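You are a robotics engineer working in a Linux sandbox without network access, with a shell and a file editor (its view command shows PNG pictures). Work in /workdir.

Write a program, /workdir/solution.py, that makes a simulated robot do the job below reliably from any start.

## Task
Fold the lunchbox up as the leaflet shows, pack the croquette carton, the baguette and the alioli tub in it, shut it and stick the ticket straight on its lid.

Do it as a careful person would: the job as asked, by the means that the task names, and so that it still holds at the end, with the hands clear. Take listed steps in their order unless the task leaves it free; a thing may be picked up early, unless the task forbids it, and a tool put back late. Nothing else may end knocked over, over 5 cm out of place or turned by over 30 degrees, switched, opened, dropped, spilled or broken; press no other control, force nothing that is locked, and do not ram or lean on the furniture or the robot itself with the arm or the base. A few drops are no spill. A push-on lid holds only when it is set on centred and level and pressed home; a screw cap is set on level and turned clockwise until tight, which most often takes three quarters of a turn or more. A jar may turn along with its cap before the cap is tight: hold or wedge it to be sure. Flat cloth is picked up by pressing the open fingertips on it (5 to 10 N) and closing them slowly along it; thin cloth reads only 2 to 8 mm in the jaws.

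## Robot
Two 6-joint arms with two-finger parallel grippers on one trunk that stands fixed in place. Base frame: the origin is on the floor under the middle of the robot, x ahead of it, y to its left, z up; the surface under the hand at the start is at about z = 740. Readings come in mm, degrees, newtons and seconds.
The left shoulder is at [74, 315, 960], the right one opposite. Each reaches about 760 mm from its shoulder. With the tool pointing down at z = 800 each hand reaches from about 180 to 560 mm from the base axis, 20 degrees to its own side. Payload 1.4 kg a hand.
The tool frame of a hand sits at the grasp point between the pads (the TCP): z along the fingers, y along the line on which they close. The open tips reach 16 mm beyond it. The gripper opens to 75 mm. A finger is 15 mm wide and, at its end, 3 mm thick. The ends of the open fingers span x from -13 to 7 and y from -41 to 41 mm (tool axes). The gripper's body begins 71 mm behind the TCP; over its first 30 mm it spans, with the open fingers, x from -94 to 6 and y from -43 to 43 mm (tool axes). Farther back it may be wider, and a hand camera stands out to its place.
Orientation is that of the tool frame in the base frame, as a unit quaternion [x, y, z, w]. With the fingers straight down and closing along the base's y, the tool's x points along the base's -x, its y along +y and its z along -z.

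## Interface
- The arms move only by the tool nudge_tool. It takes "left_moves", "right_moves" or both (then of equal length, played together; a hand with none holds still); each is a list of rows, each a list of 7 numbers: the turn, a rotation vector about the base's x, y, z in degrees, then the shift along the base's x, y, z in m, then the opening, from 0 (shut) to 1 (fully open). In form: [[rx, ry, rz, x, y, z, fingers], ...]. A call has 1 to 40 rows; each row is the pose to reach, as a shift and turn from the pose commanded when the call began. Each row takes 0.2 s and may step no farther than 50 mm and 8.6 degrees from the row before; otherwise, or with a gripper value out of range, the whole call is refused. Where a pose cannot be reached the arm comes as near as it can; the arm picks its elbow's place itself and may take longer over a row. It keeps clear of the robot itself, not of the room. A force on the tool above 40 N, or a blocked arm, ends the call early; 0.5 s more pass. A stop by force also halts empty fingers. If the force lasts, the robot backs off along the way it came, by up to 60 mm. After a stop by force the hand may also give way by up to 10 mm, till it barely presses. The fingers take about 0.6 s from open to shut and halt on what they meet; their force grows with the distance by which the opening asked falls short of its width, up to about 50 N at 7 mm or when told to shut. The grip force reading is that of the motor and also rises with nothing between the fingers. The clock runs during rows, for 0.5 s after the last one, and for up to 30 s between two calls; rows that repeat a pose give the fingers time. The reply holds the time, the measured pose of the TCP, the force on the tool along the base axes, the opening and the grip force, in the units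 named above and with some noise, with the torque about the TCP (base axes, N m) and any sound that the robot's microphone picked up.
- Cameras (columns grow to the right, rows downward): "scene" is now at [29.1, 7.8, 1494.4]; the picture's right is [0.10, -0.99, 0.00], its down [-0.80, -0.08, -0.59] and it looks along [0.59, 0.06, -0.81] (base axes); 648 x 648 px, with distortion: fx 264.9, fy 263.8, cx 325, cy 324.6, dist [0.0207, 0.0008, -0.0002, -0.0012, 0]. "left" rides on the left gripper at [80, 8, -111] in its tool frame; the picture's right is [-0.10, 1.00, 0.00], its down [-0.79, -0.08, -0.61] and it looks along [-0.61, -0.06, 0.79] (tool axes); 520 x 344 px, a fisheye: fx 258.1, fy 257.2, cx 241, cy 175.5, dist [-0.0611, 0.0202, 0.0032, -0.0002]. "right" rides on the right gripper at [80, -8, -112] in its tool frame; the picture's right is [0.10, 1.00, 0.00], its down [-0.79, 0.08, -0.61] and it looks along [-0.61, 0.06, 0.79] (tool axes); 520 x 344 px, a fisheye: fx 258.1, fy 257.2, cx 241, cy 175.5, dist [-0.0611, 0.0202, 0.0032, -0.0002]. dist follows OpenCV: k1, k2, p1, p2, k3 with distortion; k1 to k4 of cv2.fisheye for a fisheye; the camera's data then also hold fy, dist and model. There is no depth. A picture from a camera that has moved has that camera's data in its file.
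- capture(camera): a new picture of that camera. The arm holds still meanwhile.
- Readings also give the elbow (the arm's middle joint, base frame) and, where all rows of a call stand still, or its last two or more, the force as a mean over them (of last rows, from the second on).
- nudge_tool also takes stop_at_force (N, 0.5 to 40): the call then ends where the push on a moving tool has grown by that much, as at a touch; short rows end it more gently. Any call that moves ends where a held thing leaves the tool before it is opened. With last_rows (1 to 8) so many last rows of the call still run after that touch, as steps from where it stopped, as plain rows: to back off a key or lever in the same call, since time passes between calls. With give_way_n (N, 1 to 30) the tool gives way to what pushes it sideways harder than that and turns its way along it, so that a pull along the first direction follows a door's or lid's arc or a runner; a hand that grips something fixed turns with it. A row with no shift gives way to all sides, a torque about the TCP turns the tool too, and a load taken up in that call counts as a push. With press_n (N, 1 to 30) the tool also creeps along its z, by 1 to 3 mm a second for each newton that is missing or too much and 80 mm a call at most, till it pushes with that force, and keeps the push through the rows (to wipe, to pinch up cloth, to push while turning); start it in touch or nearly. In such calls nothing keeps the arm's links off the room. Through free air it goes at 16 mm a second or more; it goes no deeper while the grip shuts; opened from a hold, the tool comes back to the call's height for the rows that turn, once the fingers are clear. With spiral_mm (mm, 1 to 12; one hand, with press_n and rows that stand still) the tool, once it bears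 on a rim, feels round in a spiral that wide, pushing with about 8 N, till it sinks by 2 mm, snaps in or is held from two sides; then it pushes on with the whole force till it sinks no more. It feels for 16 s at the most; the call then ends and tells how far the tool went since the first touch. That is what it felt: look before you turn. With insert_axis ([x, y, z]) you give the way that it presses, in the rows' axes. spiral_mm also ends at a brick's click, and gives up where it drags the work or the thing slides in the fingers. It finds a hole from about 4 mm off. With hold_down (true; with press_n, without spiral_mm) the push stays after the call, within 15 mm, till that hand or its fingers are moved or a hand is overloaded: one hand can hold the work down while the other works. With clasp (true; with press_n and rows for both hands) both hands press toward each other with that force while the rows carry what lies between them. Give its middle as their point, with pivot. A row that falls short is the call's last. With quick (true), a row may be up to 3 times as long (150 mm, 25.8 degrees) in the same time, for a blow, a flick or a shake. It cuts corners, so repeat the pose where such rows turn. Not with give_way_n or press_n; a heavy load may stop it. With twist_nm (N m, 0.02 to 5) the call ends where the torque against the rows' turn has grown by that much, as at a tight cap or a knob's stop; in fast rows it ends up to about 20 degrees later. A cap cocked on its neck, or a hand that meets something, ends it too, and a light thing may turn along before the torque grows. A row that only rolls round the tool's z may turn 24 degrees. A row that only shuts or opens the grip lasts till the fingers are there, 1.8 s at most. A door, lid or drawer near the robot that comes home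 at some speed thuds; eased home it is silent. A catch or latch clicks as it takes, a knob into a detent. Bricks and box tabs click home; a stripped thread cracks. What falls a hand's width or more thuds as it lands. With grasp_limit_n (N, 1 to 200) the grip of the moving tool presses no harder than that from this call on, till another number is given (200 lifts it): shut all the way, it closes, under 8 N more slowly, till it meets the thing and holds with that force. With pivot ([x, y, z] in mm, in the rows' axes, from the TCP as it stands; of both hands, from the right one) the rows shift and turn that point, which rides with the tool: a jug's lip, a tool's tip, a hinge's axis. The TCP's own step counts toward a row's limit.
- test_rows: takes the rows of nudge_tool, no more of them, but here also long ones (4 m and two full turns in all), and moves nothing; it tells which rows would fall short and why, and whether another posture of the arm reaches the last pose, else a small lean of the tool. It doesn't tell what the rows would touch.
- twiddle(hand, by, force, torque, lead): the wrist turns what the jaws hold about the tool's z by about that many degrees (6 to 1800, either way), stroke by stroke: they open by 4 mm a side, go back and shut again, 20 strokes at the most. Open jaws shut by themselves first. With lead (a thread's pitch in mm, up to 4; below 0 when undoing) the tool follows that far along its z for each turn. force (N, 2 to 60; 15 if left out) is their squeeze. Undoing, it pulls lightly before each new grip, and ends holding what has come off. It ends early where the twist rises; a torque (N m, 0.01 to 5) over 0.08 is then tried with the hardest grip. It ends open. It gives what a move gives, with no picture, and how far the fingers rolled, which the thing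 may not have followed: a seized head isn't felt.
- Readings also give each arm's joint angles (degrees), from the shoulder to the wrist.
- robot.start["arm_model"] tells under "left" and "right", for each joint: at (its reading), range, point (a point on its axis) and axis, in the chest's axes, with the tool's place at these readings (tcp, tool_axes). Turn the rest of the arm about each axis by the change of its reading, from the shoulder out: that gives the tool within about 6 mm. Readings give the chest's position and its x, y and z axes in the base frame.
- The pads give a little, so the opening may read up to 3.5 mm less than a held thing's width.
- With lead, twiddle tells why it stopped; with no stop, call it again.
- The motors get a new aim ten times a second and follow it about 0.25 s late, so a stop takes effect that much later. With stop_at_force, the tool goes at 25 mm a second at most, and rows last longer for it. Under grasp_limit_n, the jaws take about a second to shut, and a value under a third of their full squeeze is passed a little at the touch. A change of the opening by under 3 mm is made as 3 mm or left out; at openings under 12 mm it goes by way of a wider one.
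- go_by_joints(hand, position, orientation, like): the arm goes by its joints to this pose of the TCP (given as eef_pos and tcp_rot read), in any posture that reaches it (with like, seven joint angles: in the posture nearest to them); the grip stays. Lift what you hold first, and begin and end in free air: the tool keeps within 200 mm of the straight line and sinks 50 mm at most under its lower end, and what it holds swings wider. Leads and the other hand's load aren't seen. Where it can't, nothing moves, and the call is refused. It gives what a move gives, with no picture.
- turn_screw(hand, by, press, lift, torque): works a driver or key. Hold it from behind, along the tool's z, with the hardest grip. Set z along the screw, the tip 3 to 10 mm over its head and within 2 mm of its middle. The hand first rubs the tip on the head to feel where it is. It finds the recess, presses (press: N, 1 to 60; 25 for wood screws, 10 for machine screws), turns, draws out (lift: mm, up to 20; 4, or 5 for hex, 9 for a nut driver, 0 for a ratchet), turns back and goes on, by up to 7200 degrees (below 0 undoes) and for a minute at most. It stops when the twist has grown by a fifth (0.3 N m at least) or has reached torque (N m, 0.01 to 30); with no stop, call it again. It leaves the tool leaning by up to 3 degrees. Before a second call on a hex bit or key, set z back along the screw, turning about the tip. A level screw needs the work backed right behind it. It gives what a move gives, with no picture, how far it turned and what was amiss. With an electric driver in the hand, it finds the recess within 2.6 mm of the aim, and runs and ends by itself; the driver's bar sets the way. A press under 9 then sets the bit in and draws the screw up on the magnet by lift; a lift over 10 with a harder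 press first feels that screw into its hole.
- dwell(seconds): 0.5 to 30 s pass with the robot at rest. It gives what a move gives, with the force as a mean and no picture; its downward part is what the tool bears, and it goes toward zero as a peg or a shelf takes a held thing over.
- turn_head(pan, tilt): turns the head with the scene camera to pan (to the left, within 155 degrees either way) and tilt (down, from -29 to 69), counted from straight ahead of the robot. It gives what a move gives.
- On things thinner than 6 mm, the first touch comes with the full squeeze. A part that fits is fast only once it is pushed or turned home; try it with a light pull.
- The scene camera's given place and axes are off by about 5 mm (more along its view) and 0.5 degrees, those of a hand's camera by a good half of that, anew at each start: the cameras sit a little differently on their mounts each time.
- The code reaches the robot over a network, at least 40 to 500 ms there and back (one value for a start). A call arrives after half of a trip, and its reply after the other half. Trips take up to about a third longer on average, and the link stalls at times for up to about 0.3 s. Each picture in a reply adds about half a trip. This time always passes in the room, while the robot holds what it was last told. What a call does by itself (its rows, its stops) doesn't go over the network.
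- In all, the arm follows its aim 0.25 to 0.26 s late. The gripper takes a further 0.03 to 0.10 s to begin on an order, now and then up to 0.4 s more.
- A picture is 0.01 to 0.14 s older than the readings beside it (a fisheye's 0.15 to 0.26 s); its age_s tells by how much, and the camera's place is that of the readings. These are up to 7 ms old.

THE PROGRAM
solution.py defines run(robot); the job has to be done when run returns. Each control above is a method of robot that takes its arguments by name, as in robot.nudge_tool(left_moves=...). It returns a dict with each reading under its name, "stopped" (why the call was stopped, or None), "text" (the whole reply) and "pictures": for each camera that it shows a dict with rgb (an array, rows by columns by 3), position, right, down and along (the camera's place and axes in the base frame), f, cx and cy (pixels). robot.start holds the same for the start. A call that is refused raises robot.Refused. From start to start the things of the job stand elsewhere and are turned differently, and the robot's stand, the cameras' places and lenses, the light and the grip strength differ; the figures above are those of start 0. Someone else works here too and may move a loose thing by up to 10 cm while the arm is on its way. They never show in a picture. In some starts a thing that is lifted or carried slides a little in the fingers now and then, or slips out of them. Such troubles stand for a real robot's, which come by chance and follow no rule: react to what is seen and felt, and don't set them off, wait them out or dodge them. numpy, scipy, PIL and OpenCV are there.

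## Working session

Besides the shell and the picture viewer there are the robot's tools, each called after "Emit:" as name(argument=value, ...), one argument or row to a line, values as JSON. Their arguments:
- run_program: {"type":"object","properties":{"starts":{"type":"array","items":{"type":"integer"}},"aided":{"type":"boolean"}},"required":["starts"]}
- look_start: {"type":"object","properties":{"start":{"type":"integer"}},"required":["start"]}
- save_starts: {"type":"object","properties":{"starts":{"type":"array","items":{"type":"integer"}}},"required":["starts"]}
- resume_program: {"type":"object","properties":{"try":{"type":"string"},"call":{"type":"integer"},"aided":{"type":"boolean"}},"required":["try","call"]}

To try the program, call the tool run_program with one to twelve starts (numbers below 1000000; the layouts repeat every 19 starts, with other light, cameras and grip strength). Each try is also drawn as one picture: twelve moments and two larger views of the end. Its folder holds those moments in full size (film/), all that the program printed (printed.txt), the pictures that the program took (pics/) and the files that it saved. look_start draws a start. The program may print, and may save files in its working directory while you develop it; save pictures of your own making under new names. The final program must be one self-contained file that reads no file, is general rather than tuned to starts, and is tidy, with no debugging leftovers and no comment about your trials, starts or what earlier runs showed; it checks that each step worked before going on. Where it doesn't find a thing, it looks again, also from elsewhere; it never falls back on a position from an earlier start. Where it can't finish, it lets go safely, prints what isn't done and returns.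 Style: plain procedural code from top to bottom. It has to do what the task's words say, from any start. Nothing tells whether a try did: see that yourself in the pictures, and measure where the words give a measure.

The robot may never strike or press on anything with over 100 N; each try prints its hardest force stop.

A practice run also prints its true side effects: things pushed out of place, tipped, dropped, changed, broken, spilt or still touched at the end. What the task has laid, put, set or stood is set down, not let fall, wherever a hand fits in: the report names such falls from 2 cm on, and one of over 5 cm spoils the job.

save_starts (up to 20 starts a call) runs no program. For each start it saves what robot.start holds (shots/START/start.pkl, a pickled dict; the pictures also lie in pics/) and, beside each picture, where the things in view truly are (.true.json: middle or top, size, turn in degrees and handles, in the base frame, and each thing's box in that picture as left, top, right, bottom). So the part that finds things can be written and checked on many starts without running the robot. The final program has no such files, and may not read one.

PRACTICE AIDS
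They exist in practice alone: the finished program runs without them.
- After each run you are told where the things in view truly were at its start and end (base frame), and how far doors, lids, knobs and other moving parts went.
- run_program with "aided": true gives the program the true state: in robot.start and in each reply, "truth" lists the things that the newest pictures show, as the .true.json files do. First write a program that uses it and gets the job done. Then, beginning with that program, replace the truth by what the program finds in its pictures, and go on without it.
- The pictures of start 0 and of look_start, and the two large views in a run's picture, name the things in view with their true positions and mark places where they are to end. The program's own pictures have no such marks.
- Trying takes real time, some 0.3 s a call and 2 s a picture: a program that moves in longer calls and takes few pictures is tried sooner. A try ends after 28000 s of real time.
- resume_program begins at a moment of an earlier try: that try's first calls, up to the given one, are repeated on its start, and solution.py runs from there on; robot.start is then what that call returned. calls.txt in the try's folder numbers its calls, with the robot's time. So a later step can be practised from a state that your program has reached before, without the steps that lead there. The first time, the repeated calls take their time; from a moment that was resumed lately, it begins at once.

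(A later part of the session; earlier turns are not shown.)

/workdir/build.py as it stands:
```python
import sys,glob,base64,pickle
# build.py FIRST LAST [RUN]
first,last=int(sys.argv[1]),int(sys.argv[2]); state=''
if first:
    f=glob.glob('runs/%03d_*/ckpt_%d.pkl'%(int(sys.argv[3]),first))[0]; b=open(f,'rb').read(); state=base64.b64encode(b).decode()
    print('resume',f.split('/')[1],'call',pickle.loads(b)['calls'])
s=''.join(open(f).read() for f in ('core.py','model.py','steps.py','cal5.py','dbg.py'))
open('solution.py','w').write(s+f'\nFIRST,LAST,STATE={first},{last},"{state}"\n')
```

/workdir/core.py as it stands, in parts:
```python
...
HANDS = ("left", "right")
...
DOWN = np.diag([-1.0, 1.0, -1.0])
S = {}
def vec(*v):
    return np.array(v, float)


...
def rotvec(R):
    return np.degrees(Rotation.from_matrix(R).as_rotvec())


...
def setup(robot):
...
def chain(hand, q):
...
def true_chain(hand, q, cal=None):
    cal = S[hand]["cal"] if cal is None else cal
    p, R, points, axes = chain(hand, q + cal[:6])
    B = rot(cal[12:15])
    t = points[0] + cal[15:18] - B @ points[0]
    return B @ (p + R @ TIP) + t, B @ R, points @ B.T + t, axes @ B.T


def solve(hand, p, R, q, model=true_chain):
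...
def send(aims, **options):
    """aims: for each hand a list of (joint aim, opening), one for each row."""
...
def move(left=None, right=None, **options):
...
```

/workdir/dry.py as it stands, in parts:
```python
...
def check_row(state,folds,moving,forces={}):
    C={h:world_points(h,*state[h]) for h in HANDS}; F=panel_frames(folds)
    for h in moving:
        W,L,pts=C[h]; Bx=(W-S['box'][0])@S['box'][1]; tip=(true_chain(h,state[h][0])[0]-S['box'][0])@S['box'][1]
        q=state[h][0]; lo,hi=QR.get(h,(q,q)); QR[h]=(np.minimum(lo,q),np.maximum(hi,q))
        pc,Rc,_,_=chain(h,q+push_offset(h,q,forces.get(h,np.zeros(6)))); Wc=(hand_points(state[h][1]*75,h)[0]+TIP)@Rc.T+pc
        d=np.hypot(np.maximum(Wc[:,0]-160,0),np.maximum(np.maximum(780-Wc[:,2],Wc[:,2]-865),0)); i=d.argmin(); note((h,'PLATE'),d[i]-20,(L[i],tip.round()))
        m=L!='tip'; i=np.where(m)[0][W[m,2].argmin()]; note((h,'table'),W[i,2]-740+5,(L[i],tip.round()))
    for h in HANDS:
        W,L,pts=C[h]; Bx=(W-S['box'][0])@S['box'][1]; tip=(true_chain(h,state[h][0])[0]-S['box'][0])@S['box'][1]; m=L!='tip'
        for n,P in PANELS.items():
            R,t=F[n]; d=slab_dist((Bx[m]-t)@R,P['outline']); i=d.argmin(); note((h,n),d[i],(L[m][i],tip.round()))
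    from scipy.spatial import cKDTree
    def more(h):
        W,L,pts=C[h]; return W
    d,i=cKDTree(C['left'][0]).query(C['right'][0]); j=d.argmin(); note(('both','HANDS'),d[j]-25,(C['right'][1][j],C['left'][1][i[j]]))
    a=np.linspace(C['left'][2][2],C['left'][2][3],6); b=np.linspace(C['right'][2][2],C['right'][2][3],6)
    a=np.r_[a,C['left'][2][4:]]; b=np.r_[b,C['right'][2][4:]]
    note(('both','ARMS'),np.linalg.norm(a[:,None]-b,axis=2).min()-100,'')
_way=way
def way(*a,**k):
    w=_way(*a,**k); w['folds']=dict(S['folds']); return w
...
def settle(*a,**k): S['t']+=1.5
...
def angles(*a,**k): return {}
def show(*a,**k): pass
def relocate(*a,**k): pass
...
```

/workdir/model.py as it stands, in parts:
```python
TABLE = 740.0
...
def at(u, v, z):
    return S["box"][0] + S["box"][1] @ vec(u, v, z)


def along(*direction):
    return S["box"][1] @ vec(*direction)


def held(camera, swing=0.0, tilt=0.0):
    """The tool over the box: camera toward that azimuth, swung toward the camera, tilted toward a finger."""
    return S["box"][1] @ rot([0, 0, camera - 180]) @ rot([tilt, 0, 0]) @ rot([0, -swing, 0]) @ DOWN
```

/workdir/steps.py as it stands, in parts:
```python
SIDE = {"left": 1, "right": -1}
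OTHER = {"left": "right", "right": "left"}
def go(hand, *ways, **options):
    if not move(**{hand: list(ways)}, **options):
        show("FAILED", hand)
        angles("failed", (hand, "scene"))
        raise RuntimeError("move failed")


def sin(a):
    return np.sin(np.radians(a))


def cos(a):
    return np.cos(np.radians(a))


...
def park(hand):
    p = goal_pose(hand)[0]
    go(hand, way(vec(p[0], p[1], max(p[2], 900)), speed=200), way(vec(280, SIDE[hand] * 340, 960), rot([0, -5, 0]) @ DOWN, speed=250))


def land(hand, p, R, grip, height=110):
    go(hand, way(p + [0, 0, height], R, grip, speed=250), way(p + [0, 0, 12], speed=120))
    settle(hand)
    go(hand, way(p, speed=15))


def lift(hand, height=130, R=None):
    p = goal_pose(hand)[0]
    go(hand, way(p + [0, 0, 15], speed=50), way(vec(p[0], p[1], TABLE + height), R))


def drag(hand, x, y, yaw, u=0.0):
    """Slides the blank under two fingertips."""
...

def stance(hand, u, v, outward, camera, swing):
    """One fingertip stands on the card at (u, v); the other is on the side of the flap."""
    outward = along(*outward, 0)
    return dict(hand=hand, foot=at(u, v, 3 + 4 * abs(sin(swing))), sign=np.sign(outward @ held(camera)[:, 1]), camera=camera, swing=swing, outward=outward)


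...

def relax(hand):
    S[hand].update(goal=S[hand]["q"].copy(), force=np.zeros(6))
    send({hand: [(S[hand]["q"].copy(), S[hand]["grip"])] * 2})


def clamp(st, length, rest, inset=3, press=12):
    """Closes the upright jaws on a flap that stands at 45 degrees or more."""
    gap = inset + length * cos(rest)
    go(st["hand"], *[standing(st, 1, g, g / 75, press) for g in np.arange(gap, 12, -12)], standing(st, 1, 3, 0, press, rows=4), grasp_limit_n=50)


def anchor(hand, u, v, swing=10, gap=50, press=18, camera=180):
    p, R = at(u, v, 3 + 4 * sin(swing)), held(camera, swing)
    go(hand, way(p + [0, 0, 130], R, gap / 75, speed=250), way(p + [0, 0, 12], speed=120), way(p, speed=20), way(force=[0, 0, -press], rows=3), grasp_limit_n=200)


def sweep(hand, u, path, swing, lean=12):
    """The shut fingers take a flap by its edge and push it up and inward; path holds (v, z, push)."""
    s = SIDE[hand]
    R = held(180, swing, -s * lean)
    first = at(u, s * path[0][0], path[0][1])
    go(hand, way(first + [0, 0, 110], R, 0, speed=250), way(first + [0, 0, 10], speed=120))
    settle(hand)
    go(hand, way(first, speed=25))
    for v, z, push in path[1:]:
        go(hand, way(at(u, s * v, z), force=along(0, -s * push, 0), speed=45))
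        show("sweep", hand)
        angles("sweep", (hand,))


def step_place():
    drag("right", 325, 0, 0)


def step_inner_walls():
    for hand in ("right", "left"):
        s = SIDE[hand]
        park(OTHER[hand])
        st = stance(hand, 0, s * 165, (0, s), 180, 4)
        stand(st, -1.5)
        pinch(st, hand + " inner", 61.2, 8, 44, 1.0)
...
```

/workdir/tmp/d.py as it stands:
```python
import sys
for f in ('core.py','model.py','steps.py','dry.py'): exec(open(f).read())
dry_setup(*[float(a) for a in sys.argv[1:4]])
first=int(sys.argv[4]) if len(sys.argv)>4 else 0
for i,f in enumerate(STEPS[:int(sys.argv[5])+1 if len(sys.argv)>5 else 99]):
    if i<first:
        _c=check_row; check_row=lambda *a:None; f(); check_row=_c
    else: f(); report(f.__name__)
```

View /workdir/tmp/a.png

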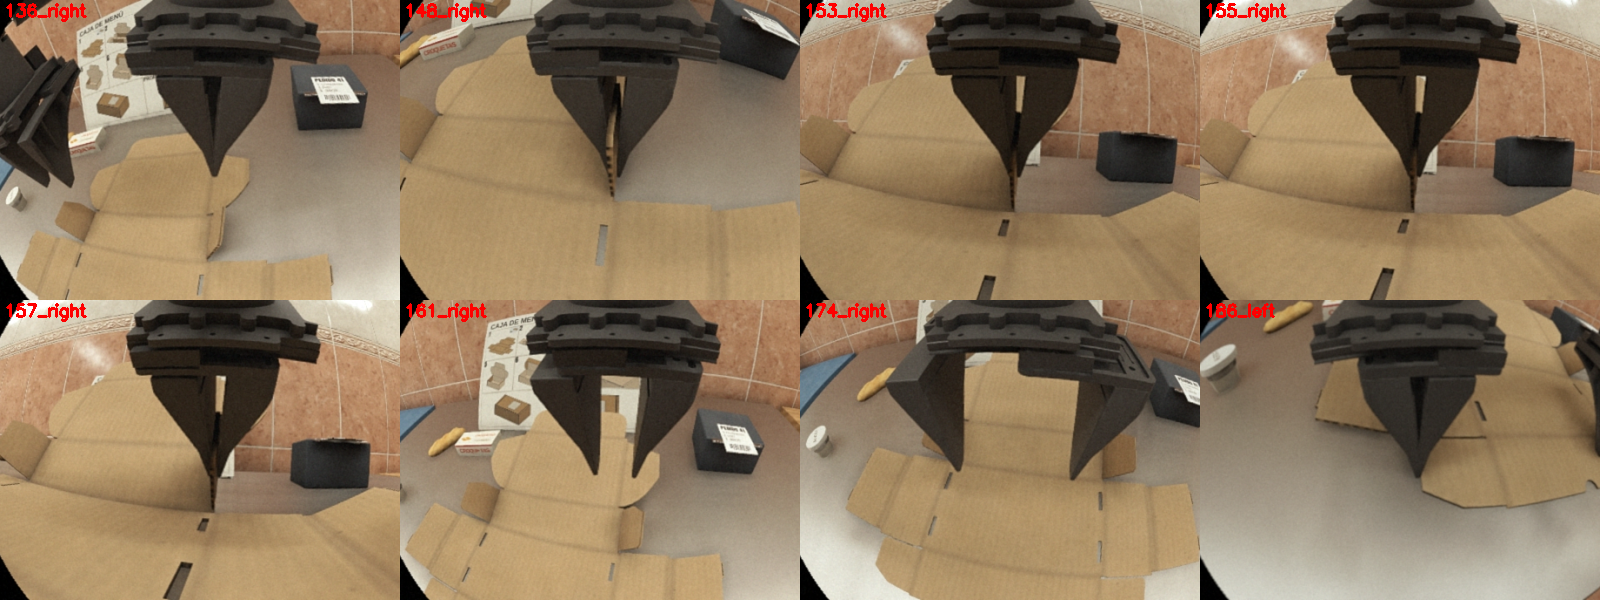

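```bash
cd /workdir && cp steps.py tmp/steps_old2.py
python3 - <<'E'
s=open('steps.py').read()
head=s[:s.index("def stance(")]
s=head+'''def relax(hand):
    S[hand].update(goal=S[hand]["q"].copy(), force=np.zeros(6))
    send({hand: [(S[hand]["q"].copy(), S[hand]["grip"])] * 2})


def anchor(hand, u, v, swing=0, gap=40, press=18, camera=180, tilt=0):
    R = held(camera, swing, tilt)
    p = at(u, v, 3 + 4 * sin(swing) + gap / 2 * abs(sin(tilt)))
    go(hand, way(p + [0, 0, 130], R, gap / 75, speed=250), way(p + [0, 0, 12], speed=120), way(p, speed=20), way(force=[0, 0, -press], rows=3), grasp_limit_n=200)


def check(tag, hand):
    show(tag, hand)
    angles(tag, (hand,))


def lift_flap(hand, hinge, outward, R, gap, path, push):
    """The pad of the outer finger finds the flap's edge on the table and carries it along the path of (reach, height, share of the push)."""
    out = along(*outward, 0)
    offset = -np.sign(out @ R[:, 1]) * gap / 2 * R[:, 1]

    def pad(reach, height):
        return at(*hinge, height) + reach * out + offset

    land(hand, pad(path[0][0] + 8, 0), R, gap / 75)
    go(hand, way(force=[0, 0, -3], rows=2), way(pad(path[0][0] - 2, 0), force=-push * out - [0, 0, 1.5], speed=20), way(force=-push * out - [0, 0, 1.5], rows=2))
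    show("edge", hand)
    for part in (path[1:4], path[4:7], path[7:]):
        go(hand, *[way(pad(reach, height), force=-share * push * out, speed=35) for reach, height, share in part])
        check("up", hand)
    reach, height, _ = path[-1]
    go(hand, way(pad(reach + 35, height + 10), speed=80), way(pad(reach + 45, max(130, height + 60))))


def arc(length, *angles_and_shares):
    return [(length * cos(a), length * sin(a), share) for a, share in angles_and_shares]


def step_place():
    drag("right", 325, 0, 0)


def fold_ear(hand, end):
    s = SIDE[hand]
    park(hand)
    anchor(OTHER[hand], end * 85, -s * 72, 0, 35)
    path = arc(56.7, (0, 1), (8, 1), (20, 0.9), (35, 0.8), (50, 0.7), (63, 0.5), (75, 0.3)) + [(5, 42, 0.2), (-12, 36, 0.3)]
    lift_flap(hand, (end * 88, s * 99.8), (0, s), held(180, 0, -s * 6), 75, path, 6)
    S["folds"][hand + (" back ear" if end > 0 else " front ear")] = 60
    lift(OTHER[hand])
    relocate((hand,))


def step_back_ears():
    for hand in HANDS:
        fold_ear(hand, 1)


def on_ear(end, s, angle, a, b):
    return at(end * (61.5 + a * cos(angle) - b * sin(angle)), s * 99.8, 1.5 + a * sin(angle) + b * cos(angle))


def turned(angle, pitch, grip=None, moment=0.0, press=0.0, aside=0.0, **options):
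    S["folds"]["back"] = angle
    return way(on_ear(1, -1, angle, 24, 30) + along(0, -aside, 0), held(180, pitch), grip, vec(0, 0, -press), torque=along(0, -moment, 0), **options)


def grip_back_ear():
    rest = S["folds"].get("back", 0)
    pitch = max(0, rest - 37)
    w = turned(rest, pitch, 50 / 75, aside=19)
    go("right", way(w["p"] - 90 * w["R"][:, 2], w["R"], 50 / 75, speed=250), way(w["p"] - 40 * w["R"][:, 2]))
    settle("right")
    go("right", turned(rest, pitch, aside=19, speed=80), *[turned(rest, pitch, g / 75, aside=max(0, g / 2 - 5)) for g in (38, 26, 14)], turned(rest, pitch, 0, rows=4), grasp_limit_n=200)
    S["folds"]["right back ear"] = 90
    check("gripped", "right")
    return rest, rest - pitch


def free_back_ear(top, lag):
    rest = max(top - 40, 0.4 * top)
    go("right", *[turned(a, a - lag, None, 0.01 * (a - rest), 2, speed=70) for a in np.linspace(top, rest, 7)[1:]])
    w = turned(rest, rest - lag, 40 / 75, aside=14, rows=3)
    S["folds"]["right back ear"] = 60
    go("right", w, way(w["p"] - 60 * w["R"][:, 2]), way(at(-10, -100, 150), held(180, 10)))


def step_back_wall():
    anchor("left", -15, 50)
    grip_back_ear()
    lift("left")
    park("left")
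    start = S["box"][0].copy()
    ways = []
    for angle in np.linspace(0, 55, 12)[1:]:
        S["box"][0][:] = start + (vec(415, 0, TABLE) - start) * np.clip((angle - 20) / 32, 0, 1)
        ways.append(turned(angle, angle, None, 0.006 * angle, 3, speed=60))
    go("right", *ways)
    check("top", "right")
    free_back_ear(55, 0)
    relocate(("right",))


def step_forward():
    drag("right", 412, 0, 0, -20)


def step_front_ears():
    for hand in HANDS:
        fold_ear(hand, -1)


def step_front_wall():
    park("right")
    anchor("left", 45, 20, 0, 0, 20, 90, 18)
    path = arc(63, (0, 1), (8, 1), (20, 1), (35, 0.9), (50, 0.8), (63, 0.7), (75, 0.6)) + [(9, 50, 0.6), (0, 46, 0.8)]
    lift_flap("right", (-61.5, 22), (-1, 0), held(270, 0, -10), 36, path, 10)
    S["folds"]["front"] = 46
    lift("left")
    relocate(("right",))


def side_point(outer, inner, length):
    return 63.1 * cos(outer) + 6.8 * cos(outer + inner / 2) + length * cos(outer + inner), 63.1 * sin(outer) + 6.8 * sin(outer + inner / 2) + length * sin(outer + inner)


def step_side_walls():
    for hand in HANDS:
        s = SIDE[hand]
        park(hand)
        anchor(OTHER[hand], -10, -s * 70, 8, 30)
        path = [(*side_point(a, b, length), share) for a, b, length, share in ((0, 0, 61.2, 1), (3, 4, 61.2, 1), (9, 10, 61.2, 0.9), (18, 20, 61.2, 0.8), (28, 30, 61.2, 0.6), (37, 40, 61.2, 0.4), (45, 45, 35, 0.3), (65, 55, 35, 0.4), (88, 70, 35, 0.4))]
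        lift_flap(hand, (-10, s * 103.2), (0, s), held(180, 8, -s * 6), 75, path, 6)
        S["folds"].update({hand + " outer": 46, hand + " top": 17, hand + " inner": 17})
        lift(OTHER[hand], 170)
        relocate((hand,))


STEPS = [step_place, step_back_ears, step_back_wall, step_forward, step_front_ears, step_front_wall, step_side_walls]
'''
open('steps.py','w').write(s)
E
python3 tmp/d.py 335 2 -2 && python3 build.py 1 6 24
```

```text
== step_place t=11 r:[43 25 75 44 90 44]..[44 50 87 69 90 45]
== step_back_ears t=61 l:[-9 -6 64 40 84 -9]..[ 30  54 110  73  90  30] r:[-9 -6 58 40 84 -9]..[ 39  54 110  78  91  39]
     both HANDS 2 rail finger
== step_back_wall t=86 l:[-9 -6 75 37 89 -9]..[ 40  41 111  71  91  40] r:[ 25  28  75 -32  90  22]..[ 35  48 131  66 118  31]
     right right back ear 0 finger [  85. -100.   31.]
== step_forward t=97 r:[33 36 50 54 90 32]..[39 60 75 78 94 39]
== step_front_ears t=146 l:[-9 -6 91 28 85 -9]..[ 37  41 116  71  90  37] r:[-9 -6 74 28 85 -9]..[ 37  41 116  71  91  37]
     both HANDS 1 finger rail
     both ARMS 2
== step_front_wall t=176 r:[ -9  -6  77  36  85 -37]..[ 61  48 116  71  99  31] l:[ 37  30  66  33  91 -48]..[ 44  54  88  65 102  31]
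     both HANDS -23 finger rail
     both ARMS -85
== step_side_walls t=237 l:[ -9  -6  62  24  86 -48]..[ 44  46 111  71 102  35] r:[ -9  -6  72  24  86 -28]..[ 56  46 111  71  98  35]
     both HANDS -22 rail rail
     both ARMS -65
resume 024_start5 call 10
```

```bash
cd /workdir && python3 - <<'E'
s=open('dry.py').read()
s=s.replace("(C['right'][1][j],C['left'][1][i[j]]))","(C['right'][1][j],C['left'][1][i[j]],tips))").replace(".min()-100,'')",".min()-100,(tips,))")
s=s.replace("    from scipy.spatial import cKDTree\n","    from scipy.spatial import cKDTree\n    tips=np.concatenate([((true_chain(h,state[h][0])[0]-S['box'][0])@S['box'][1]).round() for h in HANDS])\n")
open('dry.py','w').write(s)
s=open('steps.py').read()
s=s.replace('anchor("left", 45, 20, 0, 0, 20, 90, 18)','anchor("left", 42, 15, 20, 25, 20, 90, 14)').replace('(-61.5, 22), (-1, 0), held(270, 0, -10)','(-61.5, -20), (-1, 0), held(270, 15, -10)')
open('steps.py','w').write(s)
E
python3 tmp/d.py 335 2 -2 4
```

```text
== step_front_ears t=146 l:[-9 -6 91 28 85 -9]..[ 37  41 116  71  90  37] r:[-9 -6 74 28 85 -9]..[ 37  41 116  71  91  37]
     both HANDS 1 finger rail [-85.  72.   3. -88. -51.  40.]
     both ARMS 2 [-85.  72.   3. -88. -51.  40.]
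== step_front_wall t=176 r:[ -9  -8  96  10  85 -46]..[ 53  32 122  71  90  31] l:[ 37  29  84  17  82 -54]..[39 45 95 60 92 31]
     both HANDS -24 finger rail [ 42.  15.   7. -44. -20.  49.]
     both ARMS -44 [ 42.  15.   7. -44. -20.  49.]
== step_side_walls t=238 l:[ -9  -6  72  24  82 -54]..[ 37  46 111  71  94  35] r:[ -9  -6  72  24  86 -36]..[ 49  46 111  71  94  35]
     both HANDS -11 rail finger [-10.  32.  86. -10. -70.   4.]
     both ARMS 2 [ 30.  37. 164. -89. -20. 133.]
```

```bash
cd /workdir && python3 - <<'E'
s=open('steps.py').read()
s=s.replace('anchor("left", 42, 15, 20, 25, 20, 90, 14)','anchor("left", 42, 15, 20, 25, 20, 90, -14)')
s=s.replace('anchor(OTHER[hand], -10, -s * 70, 8, 30)','anchor(OTHER[hand], -10, -s * 72, 8, 30, tilt=s * 8)').replace("(88, 70, 35, 0.4))]","(88, 62, 35, 0.4))]")
open('steps.py','w').write(s)
E
python3 tmp/d.py 335 2 -2 5 && python3 build.py 1 6 24
```

```text
MISS left 10 [445.  19. 877.] [ 31.  63.  28.  86.  67. -50.]
MISS left 75 [454.  15. 877.] [ 31.  67.  19.  86.  66. -56.]
== step_front_wall t=176 r:[ -9  -8  96  10  85 -46]..[ 53  32 122  71  90  31] l:[ 31  29  19  46  66 -57]..[36 67 89 86 89 30]
     both HANDS -3 rail rail [ 42.  15.   7. -44. -20.  49.]
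     both ARMS 7 [ 42.  15.   7. -44. -20.  49.]
== step_side_walls t=237 l:[ -9  -6  46  24  66 -57]..[ 34  51 111  75  90  35] r:[ -9  -6  80  24  86 -36]..[ 49  42 111  71  90  35]
     both HANDS 7 rail finger [-10.  35.  90. -10. -72.   6.]
resume 024_start5 call 10
```

Emit:
resume_program(
  try="024_start5",
  call=10,
  aided=true,
)

```text
start 5: the program crashed; ended at 33 s after 17 calls; force stops 0; side effects: menu box back is still touched; menu box left back ear is still touched; picture: runs/030_start5/film.png
truly, at the start (base frame, mm): lunchbox middle [352.0, 15.0, 741.0], turned -94.0 degrees; croquette carton middle [649.0, 225.0, 756.0], turned -86.0 degrees; lunchbox inside top [356.0, 14.0, 743.0], turned -94.0 degrees; baguette middle [661.0, 354.0, 755.0], turned 151.0 degrees; alioli tub middle [465.0, 390.0, 762.0], turned 42.0 degrees; ticket middle [598.0, -298.0, 815.0], turned -98.0 degrees; lunchbox left inner wall middle [365.0, 218.0, 741.0], turned to 0.0 degrees (shut 90.0, open 0.0); lunchbox right front ear middle [252.0, -107.0, 741.0], turned to -0.0 degrees (shut 90.0, open 0.0); lunchbox left wall top middle [363.0, 184.0, 741.0], turned to 0.0 degrees (shut 90.0, open 0.0); lunchbox left outer wall middle [361.0, 149.0, 741.0], turned to 0.0 degrees (shut 90.0, open 0.0); lunchbox front wall middle [260.0, 21.0, 741.0], turned to 0.0 degrees (shut 90.0, open 0.0); lunchbox right outer wall middle [343.0, -120.0, 741.0], turned to 0.0 degrees (shut 90.0, open 0.0); lunchbox right wall top middle [341.0, -155.0, 741.0], turned to 0.0 degrees (shut 90.0, open 0.0); lunchbox left back ear middle [452.0, 136.0, 741.0], turned to 0.0 degrees (shut 90.0, open 0.0); lunchbox left front ear middle [269.0, 148.0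, 741.0], turned to -0.0 degrees (shut 90.0, open 0.0); lunchbox right inner wall middle [339.0, -189.0, 741.0], turned to 0.0 degrees (shut 90.0, open 0.0)
truly, at the end (base frame, mm): lunchbox middle [337.0, 2.0, 742.0], turned -92.0 degrees; croquette carton middle [649.0, 225.0, 756.0], turned -86.0 degrees; lunchbox inside top [341.0, 2.0, 743.0], turned -92.0 degrees; baguette middle [661.0, 354.0, 755.0], turned 151.0 degrees; alioli tub middle [465.0, 390.0, 762.0], turned 42.0 degrees; ticket middle [598.0, -298.0, 815.0], turned -98.0 degrees; lunchbox right back ear middle [423.0, -129.0, 742.0], turned to 0.0 degrees (shut 90.0, open 0.0); lunchbox left back ear middle [433.0, 99.0, 769.0], turned to 89.3 degrees (shut 90.0, open 0.0); lunchbox back wall middle [430.0, -1.0, 741.0], turned to -0.0 degrees (shut 90.0, open 0.0); lunchbox right outer wall middle [331.0, -132.0, 742.0], turned to 0.0 degrees (shut 90.0, open 0.0); lunchbox right lid wing middle [518.0, -121.0, 742.0], turned to 0.0 degrees (shut 90.0, open 0.0); lunchbox lid middle [521.0, -5.0, 742.0], turned to 0.0 degrees (shut 90.0, open 0.0); lunchbox right wall top middle [330.0, -167.0, 742.0], turned to 0.0 degrees (shut 90.0, open 0.0); lunchbox left outer wall middle [343.0, 137.0, 742.0], turned to 0.0 degrees (shut 90.0, open 0.0); lunchbox left lid wing middle [527.0, 110.0, 742.0], turned to 0.0 degrees (shut 90.0, open 0.0); lunchbox right inner wall middle [329.0, -202.0, 742.0], turned to 0.0 degrees (shut 90.0, open 0.0)
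truly, parts that move: lunchbox left inner wall turns from 90 (shut) to 0 (open) degrees: 0 at the start, 0 to 0 on the way, -0 at the end; lunchbox right front ear turns from 90 (shut) to 0 (open) degrees: -0 at the start, -0 to -0 on the way, 0 at the end; lunchbox left wall top turns from 90 (shut) to 0 (open) degrees: 0 at the start, 0 to 0 on the way, -0 at the end; lunchbox left outer wall turns from 90 (shut) to 0 (open) degrees: 0 at the start, 0 to 0 on the way, 0 at the end; lunchbox front wall turns from 90 (shut) to 0 (open) degrees: 0 at the start, 0 to 0 on the way, 0 at the end; lunchbox right outer wall turns from 90 (shut) to 0 (open) degrees: 0 at the start, 0 to 0 on the way, 0 at the end; lunchbox right wall top turns from 90 (shut) to 0 (open) degrees: 0 at the start, 0 to 0 on the way, 0 at the end; lunchbox left back ear turns from 90 (shut) to 0 (open) degrees: 0 at the start, 0 to 89.3 on the way, 89.3 at the end
===== 1 step_back_ears call 10
  ## at #11 [337.2   2.4  -2.2]  
edge t=27 l tip [ 84.1 116.1   6.6] err [-3.9 -1.1  2.7] rot 1.0 F [-2.  7.  2.] M [22.  1. -4.] gap 75.0
up t=29 l tip [ 85.1 107.5  36.7] err [-2.9 -1.4  0.3] rot 1.1 F [-0.  5.  0.] M [18. -4.  2.] gap 75.0
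  ## up #22 [337.1   2.3  -2.2]  LBE=32
up t=31 l tip [84.7 73.4 62.1] err [-3.3 -3.8  3.4] rot 1.0 F [-5.  4.  2.] M [ 12. -10.  -2.] gap 75.0
  ## up #24 [337.1   2.3  -2.2]  LBE=76
   >> 32.8 left hand out of reach, approached as far as the arm can: row 4 (row 4: the arm would meet the other arm; short by 4.0 mm and 0.0 degrees)
FAILED t=33 l tip [85.  61.  62.9] err [0. 0. 0.] rot 0.0 F [-5.  4.  8.] M [34. -1.  3.] gap 75.0
  ## failed #27 [337.1   2.3  -2.2]  LBE=89
Traceback (most recent call last):
  File "solution.py", line 537, in run
    STEPS[i]()
    ~~~~~~~~^^
  File "solution.py", line 401, in step_back_ears
    fold_ear(hand, 1)
    ~~~~~~~~^^^^^^^^^
  File "solution.py", line 393, in fold_ear
    lift_flap(hand, (end * 88, s * 99.8), (0, s), held(180, 0, -s * 6), 75, path, 6)
    ~~~~~~~~~^^^^^^^^^^^^^^^^^^^^^^^^^^^^^^^^^^^^^^^^^^^^^^^^^^^^^^^^^^^^^^^^^^^^^^^
  File "solution.py", line 374, in lift_flap
    go(hand, *[way(pad(reach, height), force=-share * push * out, speed=35) for reach, height, share in part])
    ~~^^^^^^^^^^^^^^^^^^^^^^^^^^^^^^^^^^^^^^^^^^^^^^^^^^^^^^^^^^^^^^^^^^^^^^^^^^^^^^^^^^^^^^^^^^^^^^^^^^^^^^^^
  File "solution.py", line 295, in go
    raise RuntimeError("move failed")
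RuntimeError: move failed
```

```bash
cd /workdir && cat core.py model.py > solution.py && cat >> solution.py <<'E'

import re,pickle
def run(robot):
    setup(robot); S['box']=(vec(410,0,790),np.eye(3)); out=[]
    def rows_to(hand,poses,grip):
        p0,R0=chain(hand,S[hand]['aim'])[:2]; rows=[]; q=S[hand]['aim']; qs=[]
        for p,R in poses:
            q=solve(hand,p,R,q)[0]; p1,R1=chain(hand,q)[:2]; qs.append(q)
            rows.append([*map(float,rotvec(R1@R0.T)),*map(float,(p1-p0)/1000),grip])
        return rows,qs
    move(right=[way(vec(300,-330,960),DOWN)])
    first=True
    for tag,pl,Rl,gl,pr,Rr,d in (
        ('vert75',at(0,72,0),held(180),1,at(0,-110,0),held(180),(0,1,0)),
        ('vert0',at(0,72,0),held(180),0,at(0,-110,0),held(180),(0,1,0)),
        ('vert+55',at(0,72,0),held(180),0,at(0,-110,55),held(180,0,6),(0,1,0)),
        ('tilt10',at(0,72,0),held(180,0,-12),0,at(0,-110,55),held(180,0,6),(0,1,0)),
        ('back',at(85,72,0),held(180,0,-12),0,at(85,-110,55),held(180,0,6),(0,1,0)),
        ('front',at(-85,72,0),held(180,0,-12),0,at(-85,-110,55),held(180,0,6),(0,1,0)),
        ('catch',at(20,100,25),held(180,45),0,at(25,-160,25),held(180,52),(0,1,0)),
        ('roll',at(20,100,25),held(180,45),0,at(-5,-160,80),held(180,28),(0,1,0)),
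        ('fwall',at(42,30,0),held(90,20,-8),0,at(-120,-20,45),held(270,15,-10),(1,0,0)),
        ('fwall2',at(42,60,0),held(180,0,-20),0,at(-120,-40,45),held(270,20,-10),(1,0,0)),
        ):
        move(left=[way(pl+[0,0,60],Rl,gl,speed=250),way(pl)])
        for gr in (1,0):
            ks=np.arange(0,140,4)
            rows,qs=rows_to('right',[(pr+k*vec(*d),Rr) for k in ks],gr)
            r=robot.test_rows(right_moves=rows)
            t=r['text'] if isinstance(r,dict) else str(r)
            if first: print(t[:900]); first=False
            m=re.search(r'row (\d+)[^;]*other arm',t)
            k=int(m.group(1))-1 if m else None
            print(tag,gr,None if k is None else (pr+ks[k]*vec(*d)-S['box'][0]), t[:110] if k is None else '')
            if k is not None: out.append((tag,S['left']['aim'].copy(),S['left']['q'].copy(),gl,qs[k],gr))
    pickle.dump(out,open('lim.pkl','wb'))
E
```

```text
(no output)
```

Emit:
resume_program(
  try="024_start5",
  call=1,
)

```text
start 5: the program ran to its end; ended at 29 s after 31 calls; force stops 0; side effects: none; picture: runs/031_start5/film.png
truly, at the start (base frame, mm): lunchbox middle [352.0, 15.0, 741.0], turned -94.0 degrees; croquette carton middle [649.0, 225.0, 756.0], turned -86.0 degrees; lunchbox inside top [356.0, 14.0, 743.0], turned -94.0 degrees; baguette middle [661.0, 354.0, 755.0], turned 151.0 degrees; alioli tub middle [465.0, 390.0, 762.0], turned 42.0 degrees; ticket middle [598.0, -298.0, 815.0], turned -98.0 degrees; lunchbox left inner wall middle [365.0, 218.0, 741.0], turned to 0.0 degrees (shut 90.0, open 0.0); lunchbox right front ear middle [252.0, -107.0, 741.0], turned to -0.0 degrees (shut 90.0, open 0.0); lunchbox left wall top middle [363.0, 184.0, 741.0], turned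 to 0.0 degrees (shut 90.0, open 0.0); lunchbox left outer wall middle [361.0, 149.0, 741.0], turned to 0.0 degrees (shut 90.0, open 0.0); lunchbox front wall middle [260.0, 21.0, 741.0], turned to 0.0 degrees (shut 90.0, open 0.0); lunchbox right outer wall middle [343.0, -120.0, 741.0], turned to 0.0 degrees (shut 90.0, open 0.0); lunchbox right wall top middle [341.0, -155.0, 741.0], turned to 0.0 degrees (shut 90.0, open 0.0); lunchbox left back ear middle [452.0, 136.0, 741.0], turned to 0.0 degrees (shut 90.0, open 0.0); lunchbox left front ear middle [269.0, 148.0, 741.0], turned to -0.0 degrees (shut 90.0, open 0.0); lunchbox right inner wall middle [339.0, -189.0, 741.0], turned to 0.0 degrees (shut 90.0, open 0.0)
truly, at the end (base frame, mm): lunchbox middle [352.0, 15.0, 741.0], turned -94.0 degrees; croquette carton middle [649.0, 225.0, 756.0], turned -86.0 degrees; lunchbox inside top [356.0, 14.0, 743.0], turned -94.0 degrees; baguette middle [661.0, 354.0, 755.0], turned 151.0 degrees; alioli tub middle [465.0, 390.0, 762.0], turned 42.0 degrees; ticket middle [598.0, -298.0, 815.0], turned -98.0 degrees; lunchbox back wall middle [445.0, 9.0, 741.0], turned to -0.0 degrees (shut 90.0, open 0.0); lunchbox left back ear middle [452.0, 136.0, 741.0], turned to 0.0 degrees (shut 90.0, open 0.0); lunchbox lid middle [536.0, 3.0, 741.0], turned to -0.0 degrees (shut 90.0, open 0.0); lunchbox left lid wing middle [545.0, 118.0, 741.0], turned to 0.0 degrees (shut 90.0, open 0.0); lunchbox left outer wall middle [361.0, 149.0, 741.0], turned to 0.0 degrees (shut 90.0, open 0.0); lunchbox left wall top middle [363.0, 184.0, 741.0], turned to 0.0 degrees (shut 90.0, open 0.0); lunchbox left inner wall middle [365.0, 218.0, 741.0], turned to 0.0 degrees (shut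 90.0, open 0.0); lunchbox right back ear middle [435.0, -118.0, 741.0], turned to 0.0 degrees (shut 90.0, open 0.0); lunchbox tuck flap middle [624.0, -3.0, 741.0], turned to -0.0 degrees (shut 90.0, open 0.0); lunchbox front wall middle [260.0, 21.0, 741.0], turned to 0.0 degrees (shut 90.0, open 0.0)
truly, parts that move: lunchbox left inner wall turns from 90 (shut) to 0 (open) degrees: 0 at the start, 0 to 0 on the way, 0 at the end; lunchbox right front ear turns from 90 (shut) to 0 (open) degrees: -0 at the start, -0 to -0 on the way, -0 at the end; lunchbox left wall top turns from 90 (shut) to 0 (open) degrees: 0 at the start, 0 to 0 on the way, 0 at the end; lunchbox left outer wall turns from 90 (shut) to 0 (open) degrees: 0 at the start, 0 to 0 on the way, 0 at the end; lunchbox front wall turns from 90 (shut) to 0 (open) degrees: 0 at the start, 0 to 0 on the way, 0 at the end; lunchbox right outer wall turns from 90 (shut) to 0 (open) degrees: 0 at the start, 0 to 0 on the way, 0 at the end; lunchbox right wall top turns from 90 (shut) to 0 (open) degrees: 0 at the start, 0 to 0 on the way, 0 at the end; lunchbox left back ear turns from 90 (shut) to 0 (open) degrees: 0 at the start, 0 to 0 on the way, 0 at the end
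right hand would fall short: row 13, 14, 15, 16, 17, 18, 19, 20, 21, 22, 23, 24, 25, 26, 27, 28, 29, 30, 31, 32, 33, 34, 35 (row 13: the arm would meet the other arm; short by 6.0 mm and 0.0 degrees; no clear posture reaches the last pose from here)
vert75 1 [  0. -62.   0.] 
vert75 0 [  0. -62.   0.] 
vert0 1 [  0. -62.   0.] 
vert0 0 [  0. -62.   0.] 
vert+55 1 [  0. -34.  55.] 
vert+55 0 [  0. -34.  55.] 
tilt10 1 [ 0. 14. 55.] 
tilt10 0 [ 0. 14. 55.] 
back 1 None every row is in reach
back 0 None every row is in reach
front 1 [-85.   6.  55.] 
front 0 [-85.   6.  55.] 
catch 1 [ 25. -32.  25.] 
catch 0 [ 25. -32.  25.] 
roll 1 None every row is in reach
roll 0 None every row is in reach
fwall 1 [-24. -20.  45.] 
fwall 0 [-24. -20.  45.] 
fwall2 1 None every row is in reach
fwall2 0 None every row is in reach
```

```bash
cd /workdir && ls && wc -l core.py model.py steps.py dbg.py build.py dry.py
```

```text
boxm.py
build.py
cal5.py
core.py
dbg.py
dry.py
e1.py
e2.py
lib0.py
model.py
pics
runs
shots
solution.py
start0
steps.py
tmp
  229 core.py
   55 model.py
  200 steps.py
   54 dbg.py
    8 build.py
   90 dry.py
  636 total
```

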